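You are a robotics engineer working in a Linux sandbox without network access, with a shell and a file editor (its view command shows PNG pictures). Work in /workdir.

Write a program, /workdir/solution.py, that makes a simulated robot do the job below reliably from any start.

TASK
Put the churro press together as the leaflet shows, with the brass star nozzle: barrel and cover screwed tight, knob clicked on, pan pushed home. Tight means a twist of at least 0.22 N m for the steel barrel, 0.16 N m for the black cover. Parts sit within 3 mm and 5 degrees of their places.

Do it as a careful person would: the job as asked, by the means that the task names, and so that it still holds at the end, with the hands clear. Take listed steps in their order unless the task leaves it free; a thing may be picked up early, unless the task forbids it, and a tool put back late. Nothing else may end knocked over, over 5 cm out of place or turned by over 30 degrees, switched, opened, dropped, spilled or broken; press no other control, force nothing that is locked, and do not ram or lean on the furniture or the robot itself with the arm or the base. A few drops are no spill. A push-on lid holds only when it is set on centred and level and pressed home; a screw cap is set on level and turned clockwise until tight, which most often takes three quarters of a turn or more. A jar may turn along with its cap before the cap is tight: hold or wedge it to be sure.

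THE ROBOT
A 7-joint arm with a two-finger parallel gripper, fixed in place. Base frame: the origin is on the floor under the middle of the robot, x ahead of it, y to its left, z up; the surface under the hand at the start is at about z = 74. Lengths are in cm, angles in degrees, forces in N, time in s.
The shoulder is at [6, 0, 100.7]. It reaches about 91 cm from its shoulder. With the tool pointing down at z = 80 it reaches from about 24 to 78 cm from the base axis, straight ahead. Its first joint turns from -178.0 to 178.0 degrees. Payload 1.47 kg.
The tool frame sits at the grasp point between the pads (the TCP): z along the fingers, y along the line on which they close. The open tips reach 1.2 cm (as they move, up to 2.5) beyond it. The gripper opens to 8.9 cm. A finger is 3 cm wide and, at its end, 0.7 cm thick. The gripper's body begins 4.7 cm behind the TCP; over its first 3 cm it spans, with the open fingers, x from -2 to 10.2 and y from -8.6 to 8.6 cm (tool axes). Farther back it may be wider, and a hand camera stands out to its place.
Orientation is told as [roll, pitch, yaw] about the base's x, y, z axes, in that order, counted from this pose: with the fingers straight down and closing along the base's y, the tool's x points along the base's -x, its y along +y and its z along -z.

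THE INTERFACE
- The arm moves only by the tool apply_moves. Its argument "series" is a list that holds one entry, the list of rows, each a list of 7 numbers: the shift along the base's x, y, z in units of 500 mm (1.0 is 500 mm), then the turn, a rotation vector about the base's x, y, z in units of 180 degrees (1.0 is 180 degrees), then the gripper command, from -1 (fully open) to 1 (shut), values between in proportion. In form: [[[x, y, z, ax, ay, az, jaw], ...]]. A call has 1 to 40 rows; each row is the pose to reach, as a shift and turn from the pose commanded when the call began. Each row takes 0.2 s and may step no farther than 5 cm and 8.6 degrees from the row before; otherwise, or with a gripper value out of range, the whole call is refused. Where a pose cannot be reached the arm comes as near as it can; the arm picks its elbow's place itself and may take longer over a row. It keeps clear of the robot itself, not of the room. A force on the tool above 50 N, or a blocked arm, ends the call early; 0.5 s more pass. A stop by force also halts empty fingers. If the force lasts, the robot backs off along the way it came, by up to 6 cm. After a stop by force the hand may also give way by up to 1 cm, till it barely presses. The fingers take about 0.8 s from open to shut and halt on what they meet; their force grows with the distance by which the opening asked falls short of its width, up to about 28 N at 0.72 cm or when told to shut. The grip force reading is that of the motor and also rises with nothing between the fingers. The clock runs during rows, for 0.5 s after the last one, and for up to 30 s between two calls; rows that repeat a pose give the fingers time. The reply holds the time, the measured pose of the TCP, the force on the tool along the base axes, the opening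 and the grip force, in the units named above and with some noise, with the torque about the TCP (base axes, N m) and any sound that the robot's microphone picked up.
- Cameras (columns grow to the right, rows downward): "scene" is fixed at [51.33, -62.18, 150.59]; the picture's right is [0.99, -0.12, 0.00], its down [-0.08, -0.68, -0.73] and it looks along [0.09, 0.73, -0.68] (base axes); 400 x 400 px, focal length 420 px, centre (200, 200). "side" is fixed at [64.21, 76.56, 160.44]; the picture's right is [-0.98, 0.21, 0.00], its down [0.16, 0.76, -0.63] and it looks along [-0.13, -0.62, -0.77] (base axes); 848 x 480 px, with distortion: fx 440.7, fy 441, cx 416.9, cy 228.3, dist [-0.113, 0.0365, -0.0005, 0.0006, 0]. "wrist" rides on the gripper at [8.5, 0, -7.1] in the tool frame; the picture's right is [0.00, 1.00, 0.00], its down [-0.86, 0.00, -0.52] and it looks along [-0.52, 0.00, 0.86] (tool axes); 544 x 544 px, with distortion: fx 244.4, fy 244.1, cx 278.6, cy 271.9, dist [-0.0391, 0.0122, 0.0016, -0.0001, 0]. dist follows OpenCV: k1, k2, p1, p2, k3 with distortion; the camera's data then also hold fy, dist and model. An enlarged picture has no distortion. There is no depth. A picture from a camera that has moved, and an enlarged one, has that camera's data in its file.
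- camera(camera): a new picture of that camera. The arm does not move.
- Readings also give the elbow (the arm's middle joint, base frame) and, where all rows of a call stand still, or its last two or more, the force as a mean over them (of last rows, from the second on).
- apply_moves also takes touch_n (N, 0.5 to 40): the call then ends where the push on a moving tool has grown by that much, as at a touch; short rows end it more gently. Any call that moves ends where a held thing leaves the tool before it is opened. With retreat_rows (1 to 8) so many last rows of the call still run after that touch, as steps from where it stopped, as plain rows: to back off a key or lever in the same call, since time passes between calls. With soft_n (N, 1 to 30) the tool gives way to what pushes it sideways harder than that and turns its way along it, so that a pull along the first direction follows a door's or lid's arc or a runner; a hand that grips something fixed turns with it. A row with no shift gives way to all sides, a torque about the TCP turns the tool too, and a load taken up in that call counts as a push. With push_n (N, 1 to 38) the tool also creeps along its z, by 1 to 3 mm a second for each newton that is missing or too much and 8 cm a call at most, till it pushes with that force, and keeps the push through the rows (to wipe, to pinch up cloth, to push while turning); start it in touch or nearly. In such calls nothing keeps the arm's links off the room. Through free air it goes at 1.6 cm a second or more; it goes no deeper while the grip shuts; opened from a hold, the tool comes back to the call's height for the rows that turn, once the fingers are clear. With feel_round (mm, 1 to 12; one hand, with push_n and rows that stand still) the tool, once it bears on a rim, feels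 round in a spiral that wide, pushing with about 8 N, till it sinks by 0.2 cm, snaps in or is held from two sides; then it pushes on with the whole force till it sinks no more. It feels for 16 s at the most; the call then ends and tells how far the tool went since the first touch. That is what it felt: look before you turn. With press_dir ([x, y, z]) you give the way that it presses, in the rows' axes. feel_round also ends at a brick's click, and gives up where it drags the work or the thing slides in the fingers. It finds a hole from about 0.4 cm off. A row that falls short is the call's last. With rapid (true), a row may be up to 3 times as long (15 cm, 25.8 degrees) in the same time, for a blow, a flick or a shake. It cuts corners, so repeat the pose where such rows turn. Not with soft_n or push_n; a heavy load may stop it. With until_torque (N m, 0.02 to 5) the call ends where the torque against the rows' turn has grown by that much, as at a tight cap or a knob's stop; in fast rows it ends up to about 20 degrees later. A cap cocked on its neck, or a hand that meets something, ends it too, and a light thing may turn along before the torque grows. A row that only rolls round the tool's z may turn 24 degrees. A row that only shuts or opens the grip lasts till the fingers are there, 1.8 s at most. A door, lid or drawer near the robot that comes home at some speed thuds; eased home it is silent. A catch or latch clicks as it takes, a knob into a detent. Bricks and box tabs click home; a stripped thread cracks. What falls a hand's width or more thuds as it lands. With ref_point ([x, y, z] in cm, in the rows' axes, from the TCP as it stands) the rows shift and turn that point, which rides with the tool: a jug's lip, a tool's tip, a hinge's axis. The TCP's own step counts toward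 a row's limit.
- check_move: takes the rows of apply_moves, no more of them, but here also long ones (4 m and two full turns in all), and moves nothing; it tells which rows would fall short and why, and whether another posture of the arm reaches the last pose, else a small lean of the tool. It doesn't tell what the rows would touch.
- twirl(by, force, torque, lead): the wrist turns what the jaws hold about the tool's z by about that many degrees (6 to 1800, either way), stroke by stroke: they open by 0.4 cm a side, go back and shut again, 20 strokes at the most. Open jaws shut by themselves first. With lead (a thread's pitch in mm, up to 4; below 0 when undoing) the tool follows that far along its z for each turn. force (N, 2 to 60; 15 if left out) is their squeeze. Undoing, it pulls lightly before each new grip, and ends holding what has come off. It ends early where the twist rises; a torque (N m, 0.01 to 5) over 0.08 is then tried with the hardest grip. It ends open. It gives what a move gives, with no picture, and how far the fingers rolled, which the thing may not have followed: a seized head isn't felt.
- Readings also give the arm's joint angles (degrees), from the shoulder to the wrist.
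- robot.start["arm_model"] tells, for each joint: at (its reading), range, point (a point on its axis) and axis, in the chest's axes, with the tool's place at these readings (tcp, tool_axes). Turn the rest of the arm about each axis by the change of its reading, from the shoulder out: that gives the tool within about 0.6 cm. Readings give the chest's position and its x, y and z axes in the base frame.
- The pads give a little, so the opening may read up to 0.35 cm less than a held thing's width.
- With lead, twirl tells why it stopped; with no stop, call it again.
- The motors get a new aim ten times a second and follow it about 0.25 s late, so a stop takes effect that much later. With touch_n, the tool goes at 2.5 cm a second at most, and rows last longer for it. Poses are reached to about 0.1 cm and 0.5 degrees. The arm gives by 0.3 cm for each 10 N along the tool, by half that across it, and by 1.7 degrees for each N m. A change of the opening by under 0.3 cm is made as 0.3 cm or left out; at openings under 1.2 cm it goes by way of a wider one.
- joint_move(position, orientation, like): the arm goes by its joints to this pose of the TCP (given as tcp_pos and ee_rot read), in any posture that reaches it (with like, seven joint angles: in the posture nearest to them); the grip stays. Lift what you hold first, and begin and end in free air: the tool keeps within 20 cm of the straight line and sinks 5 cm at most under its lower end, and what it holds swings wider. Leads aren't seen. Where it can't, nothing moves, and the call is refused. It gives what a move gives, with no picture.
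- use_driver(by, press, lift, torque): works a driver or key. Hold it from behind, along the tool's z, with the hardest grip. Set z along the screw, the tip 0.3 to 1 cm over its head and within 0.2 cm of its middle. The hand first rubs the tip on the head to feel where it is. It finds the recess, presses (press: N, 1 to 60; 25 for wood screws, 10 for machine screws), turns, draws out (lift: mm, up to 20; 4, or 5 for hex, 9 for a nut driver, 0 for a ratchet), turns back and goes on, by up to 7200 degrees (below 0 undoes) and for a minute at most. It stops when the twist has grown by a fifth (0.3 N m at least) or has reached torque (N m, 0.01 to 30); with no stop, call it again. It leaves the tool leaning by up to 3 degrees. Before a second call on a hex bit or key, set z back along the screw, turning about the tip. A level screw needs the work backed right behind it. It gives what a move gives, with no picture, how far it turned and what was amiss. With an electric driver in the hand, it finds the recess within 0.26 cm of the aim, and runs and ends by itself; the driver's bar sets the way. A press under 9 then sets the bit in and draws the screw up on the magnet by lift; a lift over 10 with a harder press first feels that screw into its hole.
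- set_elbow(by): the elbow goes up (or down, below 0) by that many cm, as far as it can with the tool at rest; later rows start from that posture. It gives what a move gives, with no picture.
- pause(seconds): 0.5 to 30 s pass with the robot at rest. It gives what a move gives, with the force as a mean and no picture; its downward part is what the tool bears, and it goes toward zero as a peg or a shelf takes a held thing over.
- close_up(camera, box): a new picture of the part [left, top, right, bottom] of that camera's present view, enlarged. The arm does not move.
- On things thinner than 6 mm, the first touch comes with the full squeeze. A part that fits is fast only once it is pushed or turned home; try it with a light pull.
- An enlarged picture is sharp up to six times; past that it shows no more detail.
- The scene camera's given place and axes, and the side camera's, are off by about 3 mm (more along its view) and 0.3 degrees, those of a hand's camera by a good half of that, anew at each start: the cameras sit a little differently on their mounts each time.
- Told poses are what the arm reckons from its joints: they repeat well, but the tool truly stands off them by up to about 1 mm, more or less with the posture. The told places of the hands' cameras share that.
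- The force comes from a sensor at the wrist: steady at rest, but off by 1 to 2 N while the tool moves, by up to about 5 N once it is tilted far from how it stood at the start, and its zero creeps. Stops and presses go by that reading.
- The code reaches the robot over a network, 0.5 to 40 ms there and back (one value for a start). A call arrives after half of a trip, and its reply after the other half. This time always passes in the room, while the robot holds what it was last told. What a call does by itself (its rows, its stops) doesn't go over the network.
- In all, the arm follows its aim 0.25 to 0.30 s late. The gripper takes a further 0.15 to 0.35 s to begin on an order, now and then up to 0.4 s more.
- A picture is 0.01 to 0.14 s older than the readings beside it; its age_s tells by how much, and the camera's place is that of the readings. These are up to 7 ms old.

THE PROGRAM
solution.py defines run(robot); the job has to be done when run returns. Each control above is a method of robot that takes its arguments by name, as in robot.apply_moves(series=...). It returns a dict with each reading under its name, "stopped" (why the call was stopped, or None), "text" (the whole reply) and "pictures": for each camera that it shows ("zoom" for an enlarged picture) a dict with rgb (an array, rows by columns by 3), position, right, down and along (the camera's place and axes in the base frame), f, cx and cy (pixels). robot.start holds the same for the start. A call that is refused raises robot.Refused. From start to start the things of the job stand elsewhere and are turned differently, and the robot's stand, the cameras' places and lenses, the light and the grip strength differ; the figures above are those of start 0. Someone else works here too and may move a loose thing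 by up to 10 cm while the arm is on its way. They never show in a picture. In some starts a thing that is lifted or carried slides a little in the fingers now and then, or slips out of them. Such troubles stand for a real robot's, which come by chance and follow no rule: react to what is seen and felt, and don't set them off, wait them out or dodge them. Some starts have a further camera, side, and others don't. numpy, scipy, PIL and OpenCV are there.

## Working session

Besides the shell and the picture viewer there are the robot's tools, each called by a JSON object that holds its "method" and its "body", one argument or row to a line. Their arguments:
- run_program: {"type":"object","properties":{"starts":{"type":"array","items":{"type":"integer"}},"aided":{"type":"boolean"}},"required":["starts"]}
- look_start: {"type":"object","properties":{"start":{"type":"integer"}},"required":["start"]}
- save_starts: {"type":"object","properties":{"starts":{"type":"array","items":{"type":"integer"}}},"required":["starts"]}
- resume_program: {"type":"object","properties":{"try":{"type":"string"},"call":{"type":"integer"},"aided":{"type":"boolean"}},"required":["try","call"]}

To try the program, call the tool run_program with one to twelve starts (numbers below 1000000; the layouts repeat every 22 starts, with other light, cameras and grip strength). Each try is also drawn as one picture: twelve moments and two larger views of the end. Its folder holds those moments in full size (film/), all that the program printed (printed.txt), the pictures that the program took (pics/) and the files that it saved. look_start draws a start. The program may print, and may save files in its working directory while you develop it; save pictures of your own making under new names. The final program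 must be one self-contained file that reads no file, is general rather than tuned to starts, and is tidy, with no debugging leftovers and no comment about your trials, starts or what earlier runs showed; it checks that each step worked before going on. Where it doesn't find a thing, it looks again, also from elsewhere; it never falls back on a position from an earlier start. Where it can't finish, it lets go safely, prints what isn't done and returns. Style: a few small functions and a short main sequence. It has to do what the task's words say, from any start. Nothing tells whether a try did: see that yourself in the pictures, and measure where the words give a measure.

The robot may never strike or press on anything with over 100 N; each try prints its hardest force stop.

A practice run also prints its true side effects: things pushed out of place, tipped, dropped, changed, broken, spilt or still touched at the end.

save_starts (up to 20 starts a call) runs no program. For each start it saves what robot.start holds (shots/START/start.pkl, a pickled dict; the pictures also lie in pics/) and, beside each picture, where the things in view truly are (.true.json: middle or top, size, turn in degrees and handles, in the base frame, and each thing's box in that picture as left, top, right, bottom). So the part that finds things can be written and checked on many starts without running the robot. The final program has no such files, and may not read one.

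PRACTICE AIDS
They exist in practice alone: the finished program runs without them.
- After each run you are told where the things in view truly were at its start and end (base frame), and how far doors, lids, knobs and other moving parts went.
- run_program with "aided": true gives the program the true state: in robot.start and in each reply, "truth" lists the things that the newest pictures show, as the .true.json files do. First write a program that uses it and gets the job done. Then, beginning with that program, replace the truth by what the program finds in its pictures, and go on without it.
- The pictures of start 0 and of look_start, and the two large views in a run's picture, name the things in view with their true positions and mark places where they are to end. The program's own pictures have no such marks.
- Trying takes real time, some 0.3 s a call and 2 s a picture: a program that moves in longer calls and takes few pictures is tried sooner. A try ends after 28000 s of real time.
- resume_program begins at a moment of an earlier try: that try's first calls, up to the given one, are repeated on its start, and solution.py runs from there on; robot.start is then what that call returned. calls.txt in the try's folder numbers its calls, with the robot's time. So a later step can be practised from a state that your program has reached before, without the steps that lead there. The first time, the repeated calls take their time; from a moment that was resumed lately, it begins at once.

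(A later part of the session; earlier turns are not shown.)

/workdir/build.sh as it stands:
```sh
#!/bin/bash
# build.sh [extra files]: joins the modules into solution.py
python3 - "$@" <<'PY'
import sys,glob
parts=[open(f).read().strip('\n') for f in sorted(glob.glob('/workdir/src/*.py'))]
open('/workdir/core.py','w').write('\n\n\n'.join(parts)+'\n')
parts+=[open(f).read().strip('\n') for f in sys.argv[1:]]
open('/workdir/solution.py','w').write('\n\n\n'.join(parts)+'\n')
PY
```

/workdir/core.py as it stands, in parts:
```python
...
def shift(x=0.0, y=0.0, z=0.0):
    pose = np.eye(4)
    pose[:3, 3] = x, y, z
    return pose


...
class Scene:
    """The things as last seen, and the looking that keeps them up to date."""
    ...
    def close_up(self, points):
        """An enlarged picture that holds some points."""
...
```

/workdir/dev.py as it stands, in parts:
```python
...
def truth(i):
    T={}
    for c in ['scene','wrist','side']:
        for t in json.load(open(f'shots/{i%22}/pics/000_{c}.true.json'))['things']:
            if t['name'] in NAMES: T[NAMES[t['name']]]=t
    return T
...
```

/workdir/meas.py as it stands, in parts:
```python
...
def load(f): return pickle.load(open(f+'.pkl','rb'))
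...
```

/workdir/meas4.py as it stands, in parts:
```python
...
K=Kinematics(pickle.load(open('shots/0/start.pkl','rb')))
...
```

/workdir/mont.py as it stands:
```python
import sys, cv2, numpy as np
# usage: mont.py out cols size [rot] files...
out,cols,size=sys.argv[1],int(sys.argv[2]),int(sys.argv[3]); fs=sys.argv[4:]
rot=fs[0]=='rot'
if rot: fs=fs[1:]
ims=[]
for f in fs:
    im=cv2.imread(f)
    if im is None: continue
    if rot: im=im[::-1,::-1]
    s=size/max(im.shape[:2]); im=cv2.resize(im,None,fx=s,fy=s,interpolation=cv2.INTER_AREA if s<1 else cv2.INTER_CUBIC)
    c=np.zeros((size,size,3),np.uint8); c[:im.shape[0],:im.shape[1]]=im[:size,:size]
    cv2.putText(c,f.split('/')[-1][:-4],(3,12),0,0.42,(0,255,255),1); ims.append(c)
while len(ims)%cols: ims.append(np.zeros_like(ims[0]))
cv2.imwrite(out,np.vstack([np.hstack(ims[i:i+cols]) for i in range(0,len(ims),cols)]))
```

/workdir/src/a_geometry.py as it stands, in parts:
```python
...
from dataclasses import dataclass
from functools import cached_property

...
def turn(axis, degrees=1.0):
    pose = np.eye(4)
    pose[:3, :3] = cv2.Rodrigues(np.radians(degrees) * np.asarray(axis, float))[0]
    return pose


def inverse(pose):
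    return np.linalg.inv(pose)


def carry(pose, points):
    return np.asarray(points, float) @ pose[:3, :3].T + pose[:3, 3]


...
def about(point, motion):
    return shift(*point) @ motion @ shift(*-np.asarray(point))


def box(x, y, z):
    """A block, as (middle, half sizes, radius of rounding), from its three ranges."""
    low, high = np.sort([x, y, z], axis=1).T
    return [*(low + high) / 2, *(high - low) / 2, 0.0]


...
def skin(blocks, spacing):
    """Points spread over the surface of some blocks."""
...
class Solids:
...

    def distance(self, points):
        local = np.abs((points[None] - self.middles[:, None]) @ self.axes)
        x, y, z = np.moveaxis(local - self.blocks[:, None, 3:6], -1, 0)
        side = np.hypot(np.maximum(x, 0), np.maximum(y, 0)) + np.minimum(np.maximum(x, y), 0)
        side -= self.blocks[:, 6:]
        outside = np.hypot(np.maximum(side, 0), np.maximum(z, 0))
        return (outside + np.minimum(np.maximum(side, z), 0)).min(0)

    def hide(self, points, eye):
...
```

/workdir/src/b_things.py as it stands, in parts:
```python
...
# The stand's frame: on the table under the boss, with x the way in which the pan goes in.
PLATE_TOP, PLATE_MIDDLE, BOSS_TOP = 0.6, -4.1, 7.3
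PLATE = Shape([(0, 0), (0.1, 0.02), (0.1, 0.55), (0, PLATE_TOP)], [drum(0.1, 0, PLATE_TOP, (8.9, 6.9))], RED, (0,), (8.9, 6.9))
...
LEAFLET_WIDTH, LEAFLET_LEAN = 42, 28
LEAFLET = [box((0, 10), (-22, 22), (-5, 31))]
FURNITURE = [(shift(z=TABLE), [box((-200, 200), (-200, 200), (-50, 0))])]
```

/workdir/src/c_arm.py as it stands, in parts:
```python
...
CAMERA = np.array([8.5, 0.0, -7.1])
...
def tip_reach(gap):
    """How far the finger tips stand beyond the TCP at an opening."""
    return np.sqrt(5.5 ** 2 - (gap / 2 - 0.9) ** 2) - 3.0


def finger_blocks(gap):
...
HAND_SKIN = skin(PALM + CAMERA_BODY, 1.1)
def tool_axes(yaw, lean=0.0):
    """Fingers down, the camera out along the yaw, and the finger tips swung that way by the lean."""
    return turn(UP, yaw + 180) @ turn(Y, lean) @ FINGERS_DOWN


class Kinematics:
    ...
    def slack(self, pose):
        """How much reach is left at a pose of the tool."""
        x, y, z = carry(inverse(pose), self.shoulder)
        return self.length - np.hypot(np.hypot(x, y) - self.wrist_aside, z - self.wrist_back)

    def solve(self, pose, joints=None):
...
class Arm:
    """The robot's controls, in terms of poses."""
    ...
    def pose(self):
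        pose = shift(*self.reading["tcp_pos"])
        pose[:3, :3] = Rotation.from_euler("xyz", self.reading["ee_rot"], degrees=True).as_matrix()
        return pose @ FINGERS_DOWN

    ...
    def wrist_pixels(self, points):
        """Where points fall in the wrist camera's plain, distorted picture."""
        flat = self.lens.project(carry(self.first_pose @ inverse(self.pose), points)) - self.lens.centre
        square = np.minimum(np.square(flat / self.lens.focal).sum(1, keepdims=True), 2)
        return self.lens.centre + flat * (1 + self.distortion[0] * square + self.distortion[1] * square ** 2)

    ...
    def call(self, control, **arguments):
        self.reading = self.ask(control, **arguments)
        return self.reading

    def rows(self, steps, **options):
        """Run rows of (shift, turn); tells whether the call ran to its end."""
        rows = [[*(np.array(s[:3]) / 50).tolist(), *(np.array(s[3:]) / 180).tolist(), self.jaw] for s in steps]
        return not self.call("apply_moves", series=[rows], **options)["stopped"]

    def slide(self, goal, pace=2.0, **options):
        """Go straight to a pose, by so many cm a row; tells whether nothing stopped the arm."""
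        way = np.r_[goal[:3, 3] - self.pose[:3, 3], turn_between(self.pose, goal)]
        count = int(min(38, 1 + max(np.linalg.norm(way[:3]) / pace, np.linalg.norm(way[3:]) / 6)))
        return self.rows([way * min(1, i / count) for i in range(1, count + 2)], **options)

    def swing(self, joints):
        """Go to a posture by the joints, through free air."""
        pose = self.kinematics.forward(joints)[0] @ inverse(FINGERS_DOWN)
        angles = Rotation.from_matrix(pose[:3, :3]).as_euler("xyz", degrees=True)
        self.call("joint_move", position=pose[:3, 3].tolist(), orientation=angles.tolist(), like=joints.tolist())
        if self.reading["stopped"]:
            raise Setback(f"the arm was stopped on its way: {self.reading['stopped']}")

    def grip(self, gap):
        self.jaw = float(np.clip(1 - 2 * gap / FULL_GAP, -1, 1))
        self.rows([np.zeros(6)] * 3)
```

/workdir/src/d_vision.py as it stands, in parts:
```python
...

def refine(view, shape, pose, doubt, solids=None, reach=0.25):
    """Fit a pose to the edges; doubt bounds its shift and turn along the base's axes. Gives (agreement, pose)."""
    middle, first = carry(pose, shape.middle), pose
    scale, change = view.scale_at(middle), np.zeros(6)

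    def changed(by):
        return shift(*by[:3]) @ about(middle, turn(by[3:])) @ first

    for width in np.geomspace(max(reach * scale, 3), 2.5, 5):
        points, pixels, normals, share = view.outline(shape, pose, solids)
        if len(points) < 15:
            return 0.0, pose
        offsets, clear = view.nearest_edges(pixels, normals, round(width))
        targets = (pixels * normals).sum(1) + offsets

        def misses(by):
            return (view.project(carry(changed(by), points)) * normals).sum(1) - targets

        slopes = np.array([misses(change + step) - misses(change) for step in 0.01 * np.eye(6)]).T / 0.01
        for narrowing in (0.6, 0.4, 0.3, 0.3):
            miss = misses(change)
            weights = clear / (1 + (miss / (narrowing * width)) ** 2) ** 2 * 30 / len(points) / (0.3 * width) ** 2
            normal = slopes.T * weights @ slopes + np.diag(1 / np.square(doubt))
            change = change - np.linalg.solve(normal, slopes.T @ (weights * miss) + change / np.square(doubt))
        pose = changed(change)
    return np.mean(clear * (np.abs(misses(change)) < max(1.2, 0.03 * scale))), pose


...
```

View /workdir/start0/pics/000_side.png

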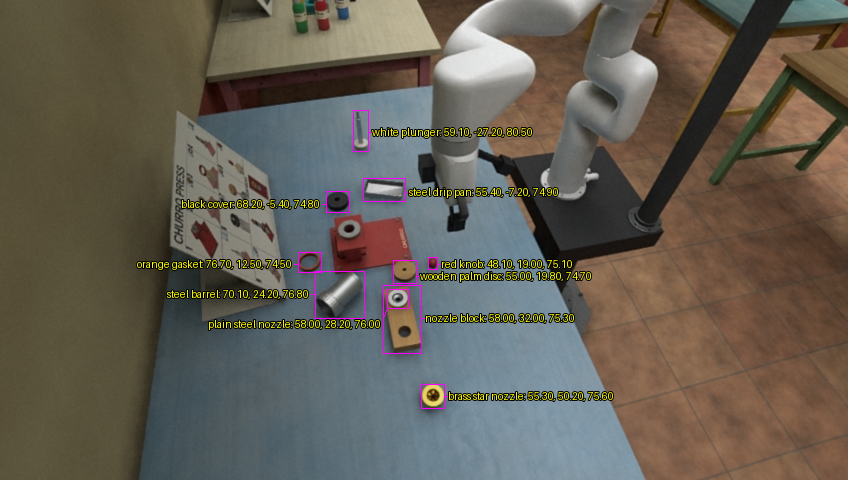

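```bash
cd /workdir && python3 - <<'E'
from dev import *
for i in range(22):
    T=truth(i)
    print(i,' '.join(f"{n[:4] if n!='nozzle block' else 'BLK'}({t['centre'][0]:.0f},{t['centre'][1]:.0f})" for n,t in sorted(T.items())))
print(json.dumps(truth(0)['barrel']))
print(json.dumps(truth(0)['nozzle']))
E
ls v | head -80; ls runs; ls runs/005_start0 runs/004_start0
```

```text
0 barr(70,24) cove(68,-5) disc(55,20) gask(77,12) knob(48,19) nozz(55,50) BLK(58,32) pan(55,-7) plun(59,-27)
1 barr(74,38) cove(45,-6) disc(82,21) gask(81,12) knob(66,-26) nozz(47,22) pan(69,-2) plun(54,6)
2 barr(68,15) cove(41,-18) disc(53,-17) gask(82,9) knob(49,3) nozz(80,28) BLK(58,22) pan(48,-36) plun(64,-20)
3 barr(65,36) cove(79,2) disc(44,-6) gask(65,50) knob(59,-23) nozz(47,23) pan(68,-6) plun(69,24)
4 barr(73,43) cove(74,-16) disc(52,10) gask(74,3) knob(71,10) nozz(60,29) pan(56,-3) plun(81,26)
5 barr(74,17) cove(77,-6) disc(52,-6) gask(67,-9) knob(59,-19) nozz(38,13) pan(57,-32) plun(78,-18)
6 barr(69,35) cove(57,-8) disc(76,9) gask(73,19) knob(74,-21) nozz(60,6) pan(79,-33) plun(66,-13)
7 barr(74,24) cove(66,-39) disc(70,-24) gask(47,25) knob(53,-21) nozz(57,40) BLK(58,22) pan(56,-34) plun(70,-16)
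8 barr(79,39) cove(49,11) disc(55,25) gask(79,1) knob(55,-13) nozz(65,14) BLK(63,37) pan(68,1) plun(69,-17)
9 barr(69,58) cove(76,12) disc(55,1) gask(69,2) knob(48,-18) nozz(65,10) pan(44,-5) plun(74,-25)
10 barr(64,49) cove(46,1) disc(72,-21) gask(72,36) knob(47,10) nozz(56,11) pan(54,-15) plun(65,-4)
11 barr(72,35) cove(66,-5) disc(43,2) gask(76,19) knob(77,-2) nozz(49,34) pan(67,-26) plun(62,-18)
12 barr(51,36) cove(72,-17) disc(44,-7) gask(47,6) knob(57,-21) nozz(81,26) BLK(58,22) pan(71,-30) plun(71,20)
13 barr(61,50) cove(60,-16) disc(61,-30) gask(58,-2) knob(60,-10) nozz(43,10) BLK(58,32) pan(69,-7) plun(81,11)
14 barr(38,16) cove(55,-23) disc(75,-5) gask(79,7) knob(49,2) nozz(84,32) BLK(58,32) pan(70,-19) plun(63,-6)
15 barr(76,43) cove(48,0) disc(62,-20) gask(45,10) knob(53,-19) nozz(67,34) BLK(58,32) pan(75,-18) plun(46,-21)
16 barr(69,35) cove(52,0) disc(79,-2) gask(73,25) knob(76,6) nozz(56,45) BLK(58,32) pan(75,-19) plun(67,-5)
17 barr(65,42) cove(76,-12) disc(52,-7) gask(65,-12) knob(76,9) nozz(70,27) BLK(58,27) pan(66,-36) plun(79,16)
18 barr(67,26) cove(75,-3) disc(61,-14) gask(48,26) knob(60,-21) nozz(55,47) pan(69,-25) plun(66,-3)
19 barr(70,22) cove(45,-20) disc(64,-9) gask(79,8) knob(63,-24) nozz(57,10) pan(73,-21) plun(61,-18)
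20 barr(47,22) cove(77,-6) disc(55,-12) gask(84,10) knob(79,-18) nozz(65,9) pan(60,-32) plun(50,3)
21 barr(67,27) cove(49,-22) disc(78,-4) gask(58,-17) knob(64,-40) nozz(64,38) pan(76,-14) plun(71,-25)
{"name": "steel barrel", "centre": [70.1, 24.2, 76.8], "size": [6.0, 6.0, 9.5], "yaw": -139.0, "tilt": 94, "foot_top_z": [73.5, 80.1], "box": [315, 271, 364, 318]}
{"name": "brass star nozzle", "centre": [55.3, 50.2, 75.6], "size": [4.3, 4.3, 3.2], "yaw": 137.0, "tilt": 0, "foot_top_z": [74.0, 77.2], "box": [421, 384, 444, 408]}
a.png
b.png
leaf.png
ortho.png
parts.png
scenes_a.png
scenes_b.png
003_start0
004_start0
005_start0
006_start0
007_start1
007_start13
007_start4
007_start6
007_start8
007_start9
runs/004_start0:
black_cover.pkl
black_cover.png
brass_star_nozzle.pkl
brass_star_nozzle.png
calls.txt
film
film.png
leaf.pkl
leaf.png
leaf_00.pkl
leaf_00.png
leaf_01.pkl
leaf_01.png
leaf_02.pkl
leaf_02.png
leaf_03.pkl
leaf_03.png
leaf_10.pkl
leaf_10.png
leaf_11.pkl
leaf_11.png
leaf_12.pkl
leaf_12.png
leaf_13.pkl
leaf_13.png
leaf_20.pkl
leaf_20.png
leaf_21.pkl
leaf_21.png
leaf_22.pkl
leaf_22.png
leaf_23.pkl
leaf_23.png
orange_gasket.pkl
orange_gasket.png
pics
plain_steel_nozzle.pkl
plain_steel_nozzle.png
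printed.txt
red_knob.pkl
red_knob.png
solution.py
stand.pkl
stand.png
steel_barrel.pkl
steel_barrel.png
steel_drip_pan.pkl
steel_drip_pan.png
white_plunger.pkl
white_plunger.png
wooden_palm_disc.pkl
wooden_palm_disc.png

runs/005_start0:
bar.pkl
bar.png
bar_full.pkl
bar_full.png
boss00.pkl
boss00.png
boss00_full.pkl
boss00_full.png
boss01.pkl
boss01.png
boss01_full.pkl
boss01_full.png
boss02.pkl
boss02.png
boss02_full.pkl
boss02_full.png
boss03.pkl
boss03.png
boss03_full.pkl
boss03_full.png
boss04.pkl
boss04.png
boss04_full.pkl
boss04_full.png
boss05.pkl
boss05.png
boss05_full.pkl
boss05_full.png
boss06.pkl
boss06.png
boss06_full.pkl
boss06_full.png
boss07.pkl
boss07.png
boss07_full.pkl
boss07_full.png
boss08.pkl
boss08.png
boss08_full.pkl
boss08_full.png
boss09.pkl
boss09.png
boss09_full.pkl
boss09_full.png
boss10.pkl
boss10.png
boss10_full.pkl
boss10_full.png
boss11.pkl
boss11.png
boss11_full.pkl
boss11_full.png
calls.txt
film
film.png
front.pkl
front.png
front_b.pkl
front_b.png
front_full.pkl
front_full.png
grip0scene.pkl
grip0scene.png
grip0side.pkl
grip0side.png
grip1scene.pkl
grip1scene.png
grip1side.pkl
grip1side.png
left.pkl
left.png
left_b.pkl
left_b.png
left_full.pkl
left_full.png
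noz.pkl
noz.png
noz_full.pkl
noz_full.png
pics
plu.pkl
plu.png
plu_b.pkl
plu_b.png
plu_full.pkl
plu_full.png
plu_t.pkl
plu_t.png
printed.txt
solution.py
```

View /workdir/runs/004_start0/leaf.png

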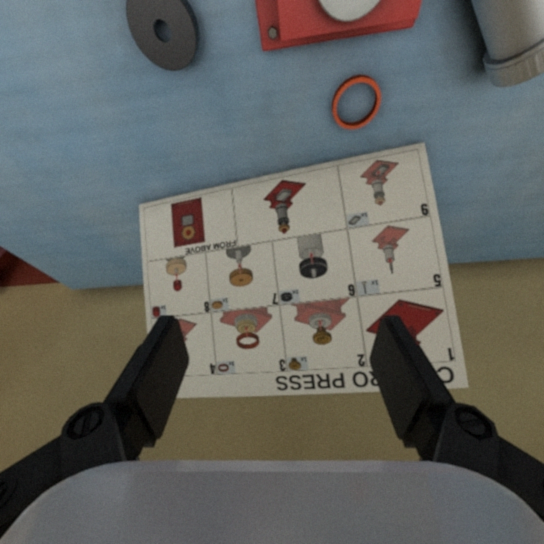

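View /workdir/v/parts.png

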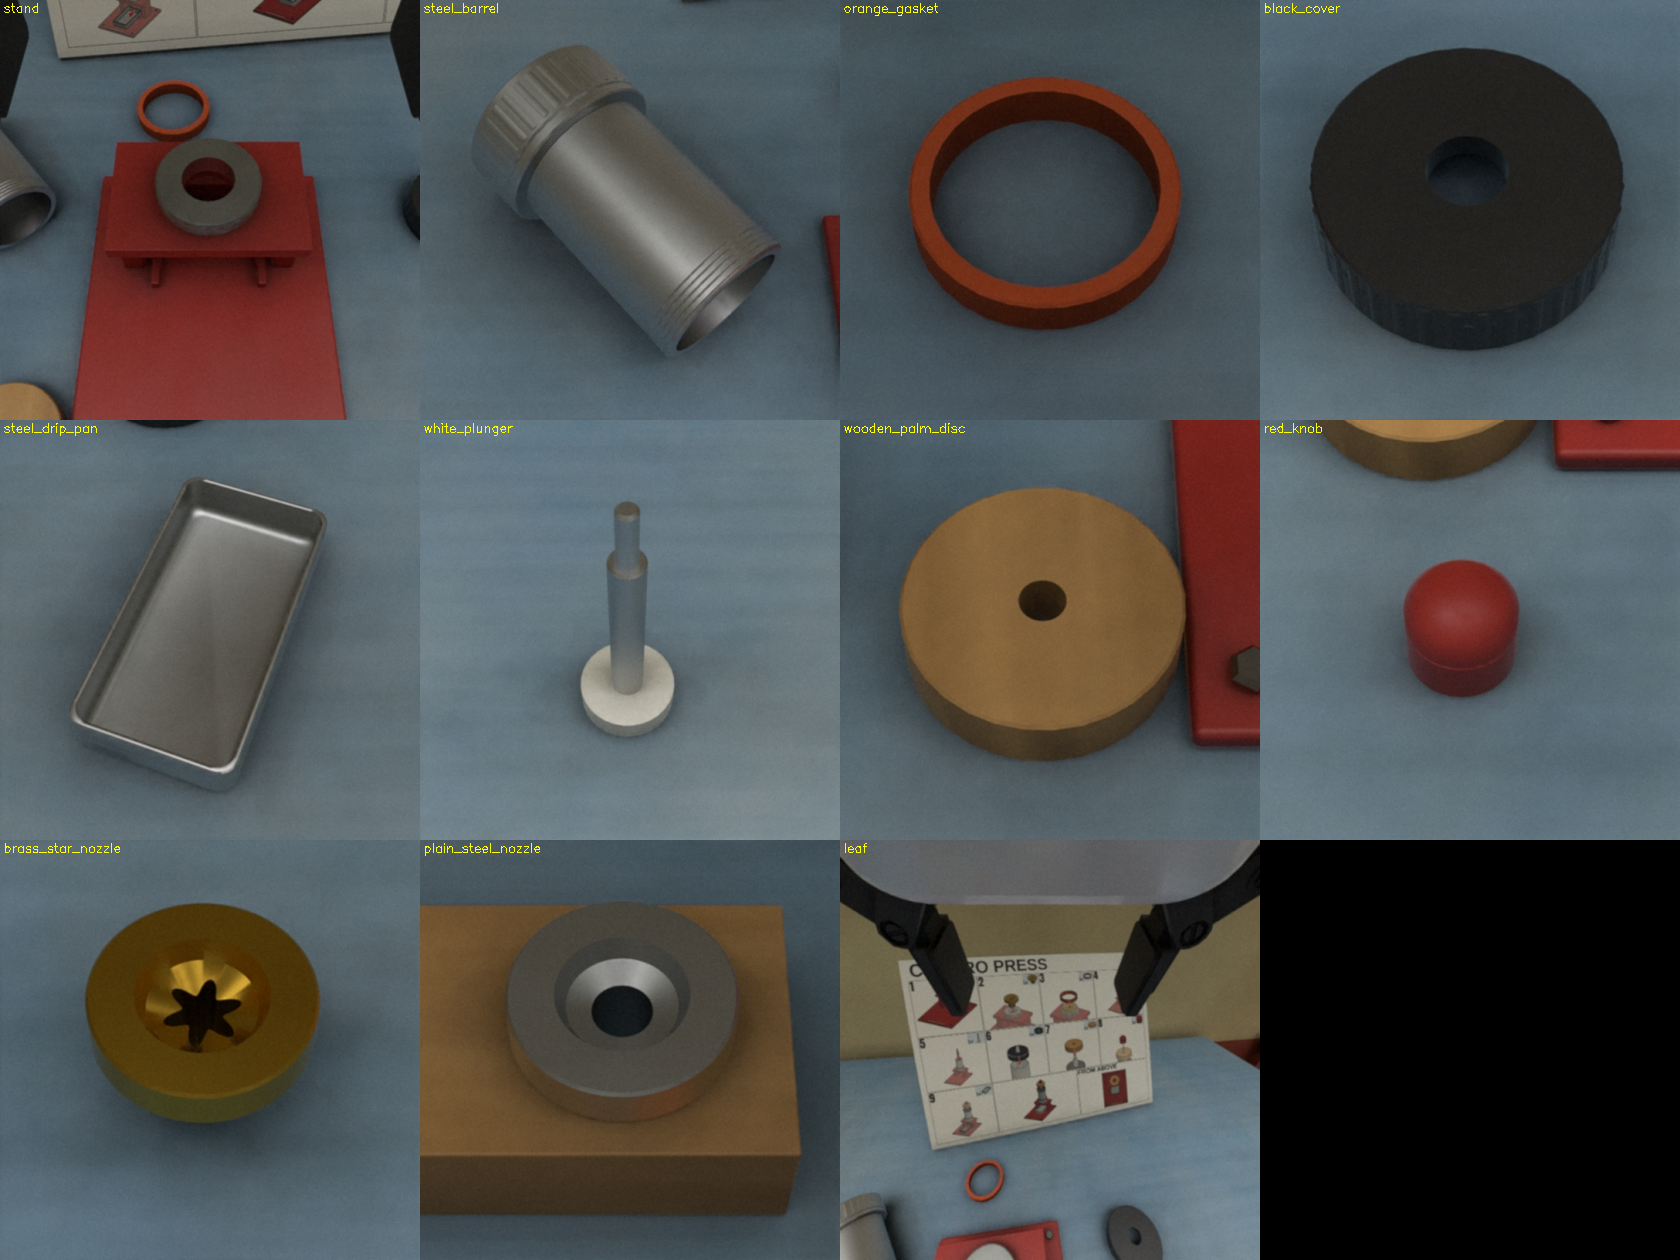

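```bash
cd /workdir && cat > x_touch.py <<'E'
import pickle
def touch(arm,x,y,z,label):
    T=shift(x,y,z+2.5+4)@tool_axes(0)
    arm.swing(arm.kinematics.solve(T))
    arm.slide(shift(z=-3)@T)
    arm.call('pause',seconds=0.5); f0=np.array(arm.reading['ft_force'])
    arm.slide(shift(z=-4.6)@T,pace=0.1,touch_n=3)
    print(label,arm.reading['stopped'],arm.reading['tcp_pos'],arm.reading['ft_force'],f0)
    for k in range(4):
        arm.rows([[0,0,-0.08,0,0,0]]*4)
        print('   ',arm.reading['tcp_pos'],np.round(np.array(arm.reading['ft_force'])-f0,2),arm.reading['stopped'])
    arm.slide(shift(z=8)@T)
def run(robot):
    arm=Arm(robot); K=arm.kinematics; sc=Scene(arm)
    T=shift(66,2,104)@tool_axes(5,70)@shift(*-CAMERA)
    arm.swing(K.solve(T))
    p=robot.camera(camera='wrist')['pictures']['wrist']; cv2.imwrite('full.png',p['rgb'][::-1,::-1,::-1])
    T=shift(66,-12,104)@tool_axes(5,70)@shift(*-CAMERA)
    arm.swing(K.solve(T))
    p=robot.camera(camera='wrist')['pictures']['wrist']; cv2.imwrite('full2.png',p['rgb'][::-1,::-1,::-1])
    u=arm.wrist_pixels(np.array([[95,-12,93.]]))[0]; print(u)
    p=robot.close_up(camera='wrist',box=[int(u[0]-70),int(u[1]-70),int(u[0]+70),int(u[1]+70)])['pictures']['zoom']; cv2.imwrite('p4.png',p['rgb'][::-1,::-1,::-1])
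    arm.swing(K.solve(shift(60,5,100)@tool_axes(0)))
    arm.grip(0)
    print(arm.reading['text'])
    touch(arm,66,7,81.3,'boss')
    touch(arm,57,5,74.6,'plate')
    touch(arm,66,-14,74,'table')
    touch(arm,48,5,74,'table')
    print(arm.reading['text'])
E
./build.sh x_touch.py; cat meas4.py | head -40
```

```text
from meas import *
from lib0 import rot_of
exec(open('kin.py').read())
D='runs/006_start0/'
ims=[]
for name,ax in (('g_yz_-1',1),('g_yz_-0.2',1),('g_yz_1',1),('g_xz_-1',0)):
    p=load(D+name); R=rot_of(p['r']); P=np.array(p['r']['tcp_pos'])
    s=20; A,Z=np.meshgrid(np.arange(-11,11,1/s),np.arange(-19,4,1/s))
    W=P+A[...,None]*R[:,ax]+Z[...,None]*R[:,2]
    uv=(proj(p,W.reshape(-1,3))-.5).astype(np.float32).reshape(A.shape+(2,))
    im=cv2.remap(p['rgb'][:,:,::-1],uv[...,0],uv[...,1],cv2.INTER_CUBIC)
    im=(255*(im/255.)**.6).astype(np.uint8)
    for a in range(-10,11,2):
        for z in range(-18,4,2): cv2.circle(im,((a+11)*s,(z+19)*s),1,(0,255,0),-1)
        cv2.putText(im,str(a),((a+11)*s-5,455),0,.35,(0,0,255))
    for z in range(-18,4,2): cv2.putText(im,str(z),(0,(z+19)*s+3),0,.35,(0,0,255))
    ims.append(im)
K=Kinematics(pickle.load(open('shots/0/start.pkl','rb')))
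row=[]
for name in ('arm0scene','arm0side','arm1scene','arm1side'):
    p=load(D+name); q=np.radians(p['r']['joint angles']); tcp,R,pts,axes=K.forward(q)
    im=p['rgb'][:,:,::-1].copy(); sc=440/max(im.shape); im=cv2.resize(im,None,fx=sc,fy=sc)
    w=pts[5]; f=axes[4]; side=axes[5]; up=np.cross(side,f)
    balls=[(w,4.6),(w+5*side,4.6),(w-5*side,1),(w-10*f,4.6),(w-10*f+4*side,4.6),(w-20*f,4.6),(pts[3],5.5),(pts[6],4.2),(pts[6]-9.7*R[:,2],4.2)]
    for c,r in balls:
        u=proj(p,c)[0]*sc; cv2.circle(im,tuple(np.int32(u)),int(r*p['f']*sc/((c-p['position'])@p['along'])),(0,0,255),1)
    c=np.zeros((440,440,3),np.uint8); c[:im.shape[0],:im.shape[1]]=im; row.append(c)
cv2.imwrite('v/a.png',np.vstack([np.hstack(ims),np.hstack(row)]))
```

{"method": "run_program", "body": {
  "starts": [0]
}}

```text
start 0: the program ran to its end; ended at 74 s after 43 calls; force stops 0; side effects: none; picture: runs/008_start0/film.png
truly, at the start (base frame, cm): brass star nozzle middle [55.3, 50.2, 75.6], turned 137.0 degrees; orange gasket middle [76.7, 12.5, 74.5], turned 154.0 degrees; white plunger middle [59.1, -27.2, 80.5], turned -50.0 degrees; wooden palm disc middle [55.0, 19.8, 74.7], turned 4.0 degrees; steel drip pan middle [55.4, -7.2, 74.9], turned -111.0 degrees; steel barrel middle [70.1, 24.2, 76.8], turned -139.0 degrees; black cover middle [68.2, -5.4, 74.8], turned -55.0 degrees; red knob middle [48.1, 19.0, 75.1], turned -101.0 degrees; plain steel nozzle middle [58.0, 28.2, 76.0], turned -90.0 degrees; nozzle block middle [58.0, 32.0, 75.3], turned -90.0 degrees
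truly, at the end (base frame, cm): brass star nozzle middle [55.3, 50.2, 75.6], turned 137.0 degrees; orange gasket middle [76.7, 12.5, 74.5], turned 154.0 degrees; white plunger middle [59.1, -27.2, 80.5], turned -50.0 degrees; wooden palm disc middle [55.0, 19.8, 74.7], turned 4.0 degrees; steel drip pan middle [55.4, -7.2, 74.9], turned -111.0 degrees; steel barrel middle [70.1, 24.2, 76.8], turned -139.0 degrees; black cover middle [68.2, -5.4, 74.8], turned -55.0 degrees; red knob middle [48.1, 19.0, 75.1], turned -101.0 degrees; plain steel nozzle middle [58.0, 28.2, 76.0], turned -90.0 degrees; nozzle block middle [58.0, 32.0, 75.3], turned -90.0 degrees
[301.77027423 131.65869507]
time: 13.9
tcp_pos: [60.01, 4.97, 99.98]
ee_rot: [0.0, 0.0, 179.8]
ft_force: [0.4, 0.1, 0.0]
mean force: [0.09, 0.13, 0.02]
ft_torque: [-0.02, 0.06, 0.0]
finger_gap: 0.0
gripper_force: 20.6
joint angles: [9.1, 13.0, -4.3, 95.3, 1.1, 71.7, 4.7]
elbow: [17.6, 1.49, 128.08]
joints allow a turn about the tool's z of: [170.0, -180.0]
chest position: [-0.01, -0.0, 100.7]
chest axes: [[1.0, 0.0, 0.0], [0.0, 1.0, 0.0], [0.0, 0.0, 1.0]]
boss stopped in row 14: the force on the tool changed by as much as was asked; the commanded pose now lies on the row's line, as far along as the tool got [66.05, 7.01, 83.85] [-0.1, -0.1, 0.4] [ 0.1  0.3 -0.3]
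    [66.08, 7.03, 83.84] [ 0.  -0.2  2.4] None
    [66.06, 7.02, 83.84] [1.7 0.9 3.4] None
    [66.06, 7.02, 83.84] [1.7 0.9 3.4] None
    [66.07, 7.02, 83.84] [-1.6 -0.4  5.7] None
plate stopped in row 14: the force on the tool changed by as much as was asked; the commanded pose now lies on the row's line, as far along as the tool got [57.09, 5.02, 77.06] [-0.2, 0.2, 0.5] [0.1 0.3 0.1]
    [57.05, 4.98, 77.06] [-0.5  0.2  2.5] None
    [57.05, 4.98, 77.06] [-1.5  0.1  4.5] None
    [57.05, 4.98, 77.06] [-1.4  0.2  4.5] None
    [57.05, 4.98, 77.05] [-2.5  0.   6.7] None
table stopped in row 14: the force on the tool changed by as much as was asked; the commanded pose now lies on the row's line, as far along as the tool got [66.03, -14.09, 76.45] [-0.3, 0.4, 0.3] [0.2 0.3 0. ]
    [66.08, -14.06, 76.46] [ 0.  -1.5  2.4] None
    [66.08, -14.06, 76.46] [-1.7 -0.8  4.3] None
    [66.08, -14.06, 76.46] [-1.6 -1.   4.4] None
    [66.08, -14.06, 76.46] [-2.6 -0.7  6.1] None
table stopped in row 14: the force on the tool changed by as much as was asked; the commanded pose now lies on the row's line, as far along as the tool got [47.96, 5.02, 76.46] [-0.1, -0.1, 0.4] [ 0.2 -0.1  0.1]
    [47.98, 5.02, 76.46] [-0.8  0.   2.4] None
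    [47.98, 5.02, 76.46] [-2.2 -0.3  4.8] None
    [47.98, 5.02, 76.46] [-2.  -0.2  4.9] None
    [47.98, 5.02, 76.45] [-3.  -0.4  7.3] None
time: 74.3
tcp_pos: [48.02, 4.97, 88.24]
ee_rot: [-0.1, 0.1, -179.8]
ft_force: [0.0, 0.1, 0.1]
ft_torque: [-0.02, 0.01, 0.0]
finger_gap: 0.0
gripper_force: 20.5
joint angles: [6.5, -2.2, 0.2, 134.5, 0.1, 47.7, 6.5]
elbow: [10.1, 0.49, 130.2]
joints allow a turn about the tool's z of: [160.0, -180.0]
chest position: [-0.01, -0.0, 100.7]
chest axes: [[1.0, 0.0, 0.0], [0.0, 1.0, 0.0], [0.0, 0.0, 1.0]]
```

```bash
cd /workdir && python3 mont.py v/a.png 3 480 runs/008_start0/full.png runs/008_start0/full2.png runs/008_start0/p4.png
```

```text
(no output)
```

View /workdir/v/a.png

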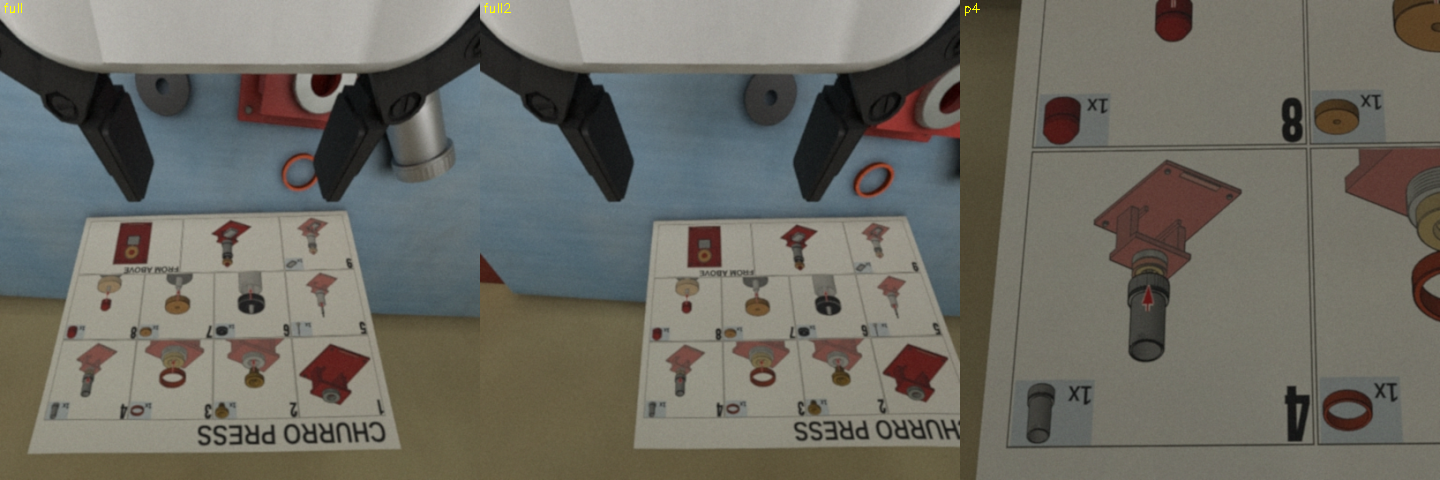

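```bash
cd /workdir && python3 - <<'E'
import re
def sub(f,a,b):
    s=open(f).read(); assert s.count(a)==1,(f,a,s.count(a)); open(f,'w').write(s.replace(a,b))
sub('src/b_things.py','PLATE_TOP, PLATE_MIDDLE, BOSS_TOP = 0.6, -4.1, 7.3','PLATE_TOP, PLATE_MIDDLE, BOSS_TOP = 0.6, -4.1, 7.39')
sub('src/b_things.py','LEAFLET = [box((0, 10), (-22, 22), (-5, 31))]','LEAFLET = [box((0, 10), (-22, 22), (0, 31))]')
sub('src/c_arm.py','** 2) - 3.0','** 2) - 2.97')
sub('src/c_arm.py','''        """How much reach is left at a pose of the tool."""
        x, y, z = carry(inverse(pose), self.shoulder)
''','''        """How much reach is left at a pose of the tool, or at each of many."""
        x, y, z = np.einsum("...ij,...i->j...", pose[..., :3, :3], self.shoulder - pose[..., :3, 3])
''')
sub('src/d_vision.py','''def refine(view, shape, pose, doubt, solids=None, reach=0.25):
    """Fit a pose to the edges; doubt bounds its shift and turn along the base's axes. Gives (agreement, pose)."""''','''def refine(view, shape, pose, doubt, solids=None, reach=0.25, axes=np.eye(3)):
    """Fit a pose to the edges; doubt bounds its shift and turn along the axes. Gives (agreement, pose)."""''')
sub('src/d_vision.py','return shift(*by[:3]) @ about(middle, turn(by[3:])) @ first','return shift(*axes @ by[:3]) @ about(middle, turn(axes @ by[3:])) @ first')
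sub('src/a_geometry.py','from functools import cached_property','from functools import cache, cached_property')
sub('src/a_geometry.py','''    def distance(self, points):
        local = np.abs((points[None] - self.middles[:, None]) @ self.axes)
        x, y, z = np.moveaxis(local - self.blocks[:, None, 3:6], -1, 0)
        side = np.hypot(np.maximum(x, 0), np.maximum(y, 0)) + np.minimum(np.maximum(x, y), 0)
        side -= self.blocks[:, 6:]
        outside = np.hypot(np.maximum(side, 0), np.maximum(z, 0))
        return (outside + np.minimum(np.maximum(side, z), 0)).min(0)
''','''    def distances(self, points, which=slice(None)):
        local = np.abs((points[None] - self.middles[which, None]) @ self.axes[which])
        x, y, z = np.moveaxis(local - self.blocks[which, None, 3:6], -1, 0)
        side = np.hypot(np.maximum(x, 0), np.maximum(y, 0)) + np.minimum(np.maximum(x, y), 0)
        side -= self.blocks[which, 6:]
        return np.hypot(np.maximum(side, 0), np.maximum(z, 0)) + np.minimum(np.maximum(side, z), 0)

    def distance(self, points):
        return self.distances(points).min(0)

    def room(self, points, enough=4.0):
        """The least distance to any of some points, as far as it is not more than enough."""
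        middle = points.mean(0, keepdims=True)
        near = self.distances(middle)[:, 0] < np.linalg.norm(points - middle, axis=1).max() + enough
        return self.distances(points, near).min(initial=enough)
''')
E
python3 - <<'E'
import sys; sys.path.insert(0,'/workdir')
import os; os.chdir('/workdir'); os.system('./build.sh')
from dev import *
print(len(HAND_SKIN),len(skin(finger_blocks(5),0.7)), [round(tip_reach(g),2) for g in (0,1.4,2.2,4.3,5,5.4,5.8,7,8.88)])
s=pickle.load(open('shots/0/start.pkl','rb')); print(s['arm_model']['range'])
for i in range(22):
    T=truth(i); print(i,{n:(t['centre'][:2],t['yaw']) for n,t in T.items() if n in('pan','barrel')})
E
```

```text
888 756 [np.float64(2.46), np.float64(2.53), np.float64(2.53), np.float64(2.39), np.float64(2.29), np.float64(2.23), np.float64(2.15), np.float64(1.88), np.float64(1.24)]
[[-175.0, 175.0], [-116.0, 118.0], [-175.0, 175.0], [-3.0, 181.0], [-175.0, 175.0], [-95.0, 178.0], [-175.0, 175.0]]
0 {'pan': ([55.4, -7.2], -111.0), 'barrel': ([70.1, 24.2], -139.0)}
1 {'pan': ([68.6, -1.8], 93.0), 'barrel': ([74.4, 37.8], 72.0)}
2 {'pan': ([47.7, -36.3], 115.0), 'barrel': ([68.1, 15.3], 159.0)}
3 {'pan': ([68.3, -6.5], 16.0), 'barrel': ([65.4, 36.4], -91.0)}
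4 {'pan': ([56.4, -2.8], 149.0), 'barrel': ([73.4, 43.0], -8.0)}
5 {'pan': ([56.6, -32.5], 86.0), 'barrel': ([74.1, 17.3], -38.0)}
6 {'pan': ([78.6, -32.7], 104.0), 'barrel': ([69.2, 35.0], 62.0)}
7 {'pan': ([55.7, -34.1], 46.0), 'barrel': ([74.4, 23.9], 56.0)}
8 {'pan': ([67.7, 0.9], 100.0), 'barrel': ([78.7, 39.1], 149.0)}
9 {'pan': ([43.6, -4.7], -56.0), 'barrel': ([68.8, 57.8], -172.0)}
10 {'pan': ([54.1, -15.2], -16.0), 'barrel': ([63.8, 49.0], -165.0)}
11 {'pan': ([67.2, -25.9], 98.0), 'barrel': ([72.0, 34.7], 105.0)}
12 {'pan': ([70.7, -30.0], -179.0), 'barrel': ([51.1, 35.6], 97.0)}
13 {'pan': ([68.8, -6.8], 16.0), 'barrel': ([61.1, 49.7], -169.0)}
14 {'pan': ([70.4, -19.4], 60.0), 'barrel': ([38.3, 15.6], 19.0)}
15 {'pan': ([75.4, -17.6], -62.0), 'barrel': ([76.0, 43.3], 4.0)}
16 {'pan': ([74.6, -18.8], -68.0), 'barrel': ([69.0, 35.0], 168.0)}
17 {'pan': ([66.4, -35.9], 160.0), 'barrel': ([65.3, 42.0], -177.0)}
18 {'pan': ([68.6, -25.1], 13.0), 'barrel': ([67.3, 25.5], -70.0)}
19 {'pan': ([72.6, -20.8], -157.0), 'barrel': ([69.5, 22.0], -93.0)}
20 {'pan': ([59.8, -32.2], -105.0), 'barrel': ([47.4, 21.7], -131.0)}
21 {'pan': ([76.0, -13.6], -1.0), 'barrel': ([67.1, 27.0], 110.0)}
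```

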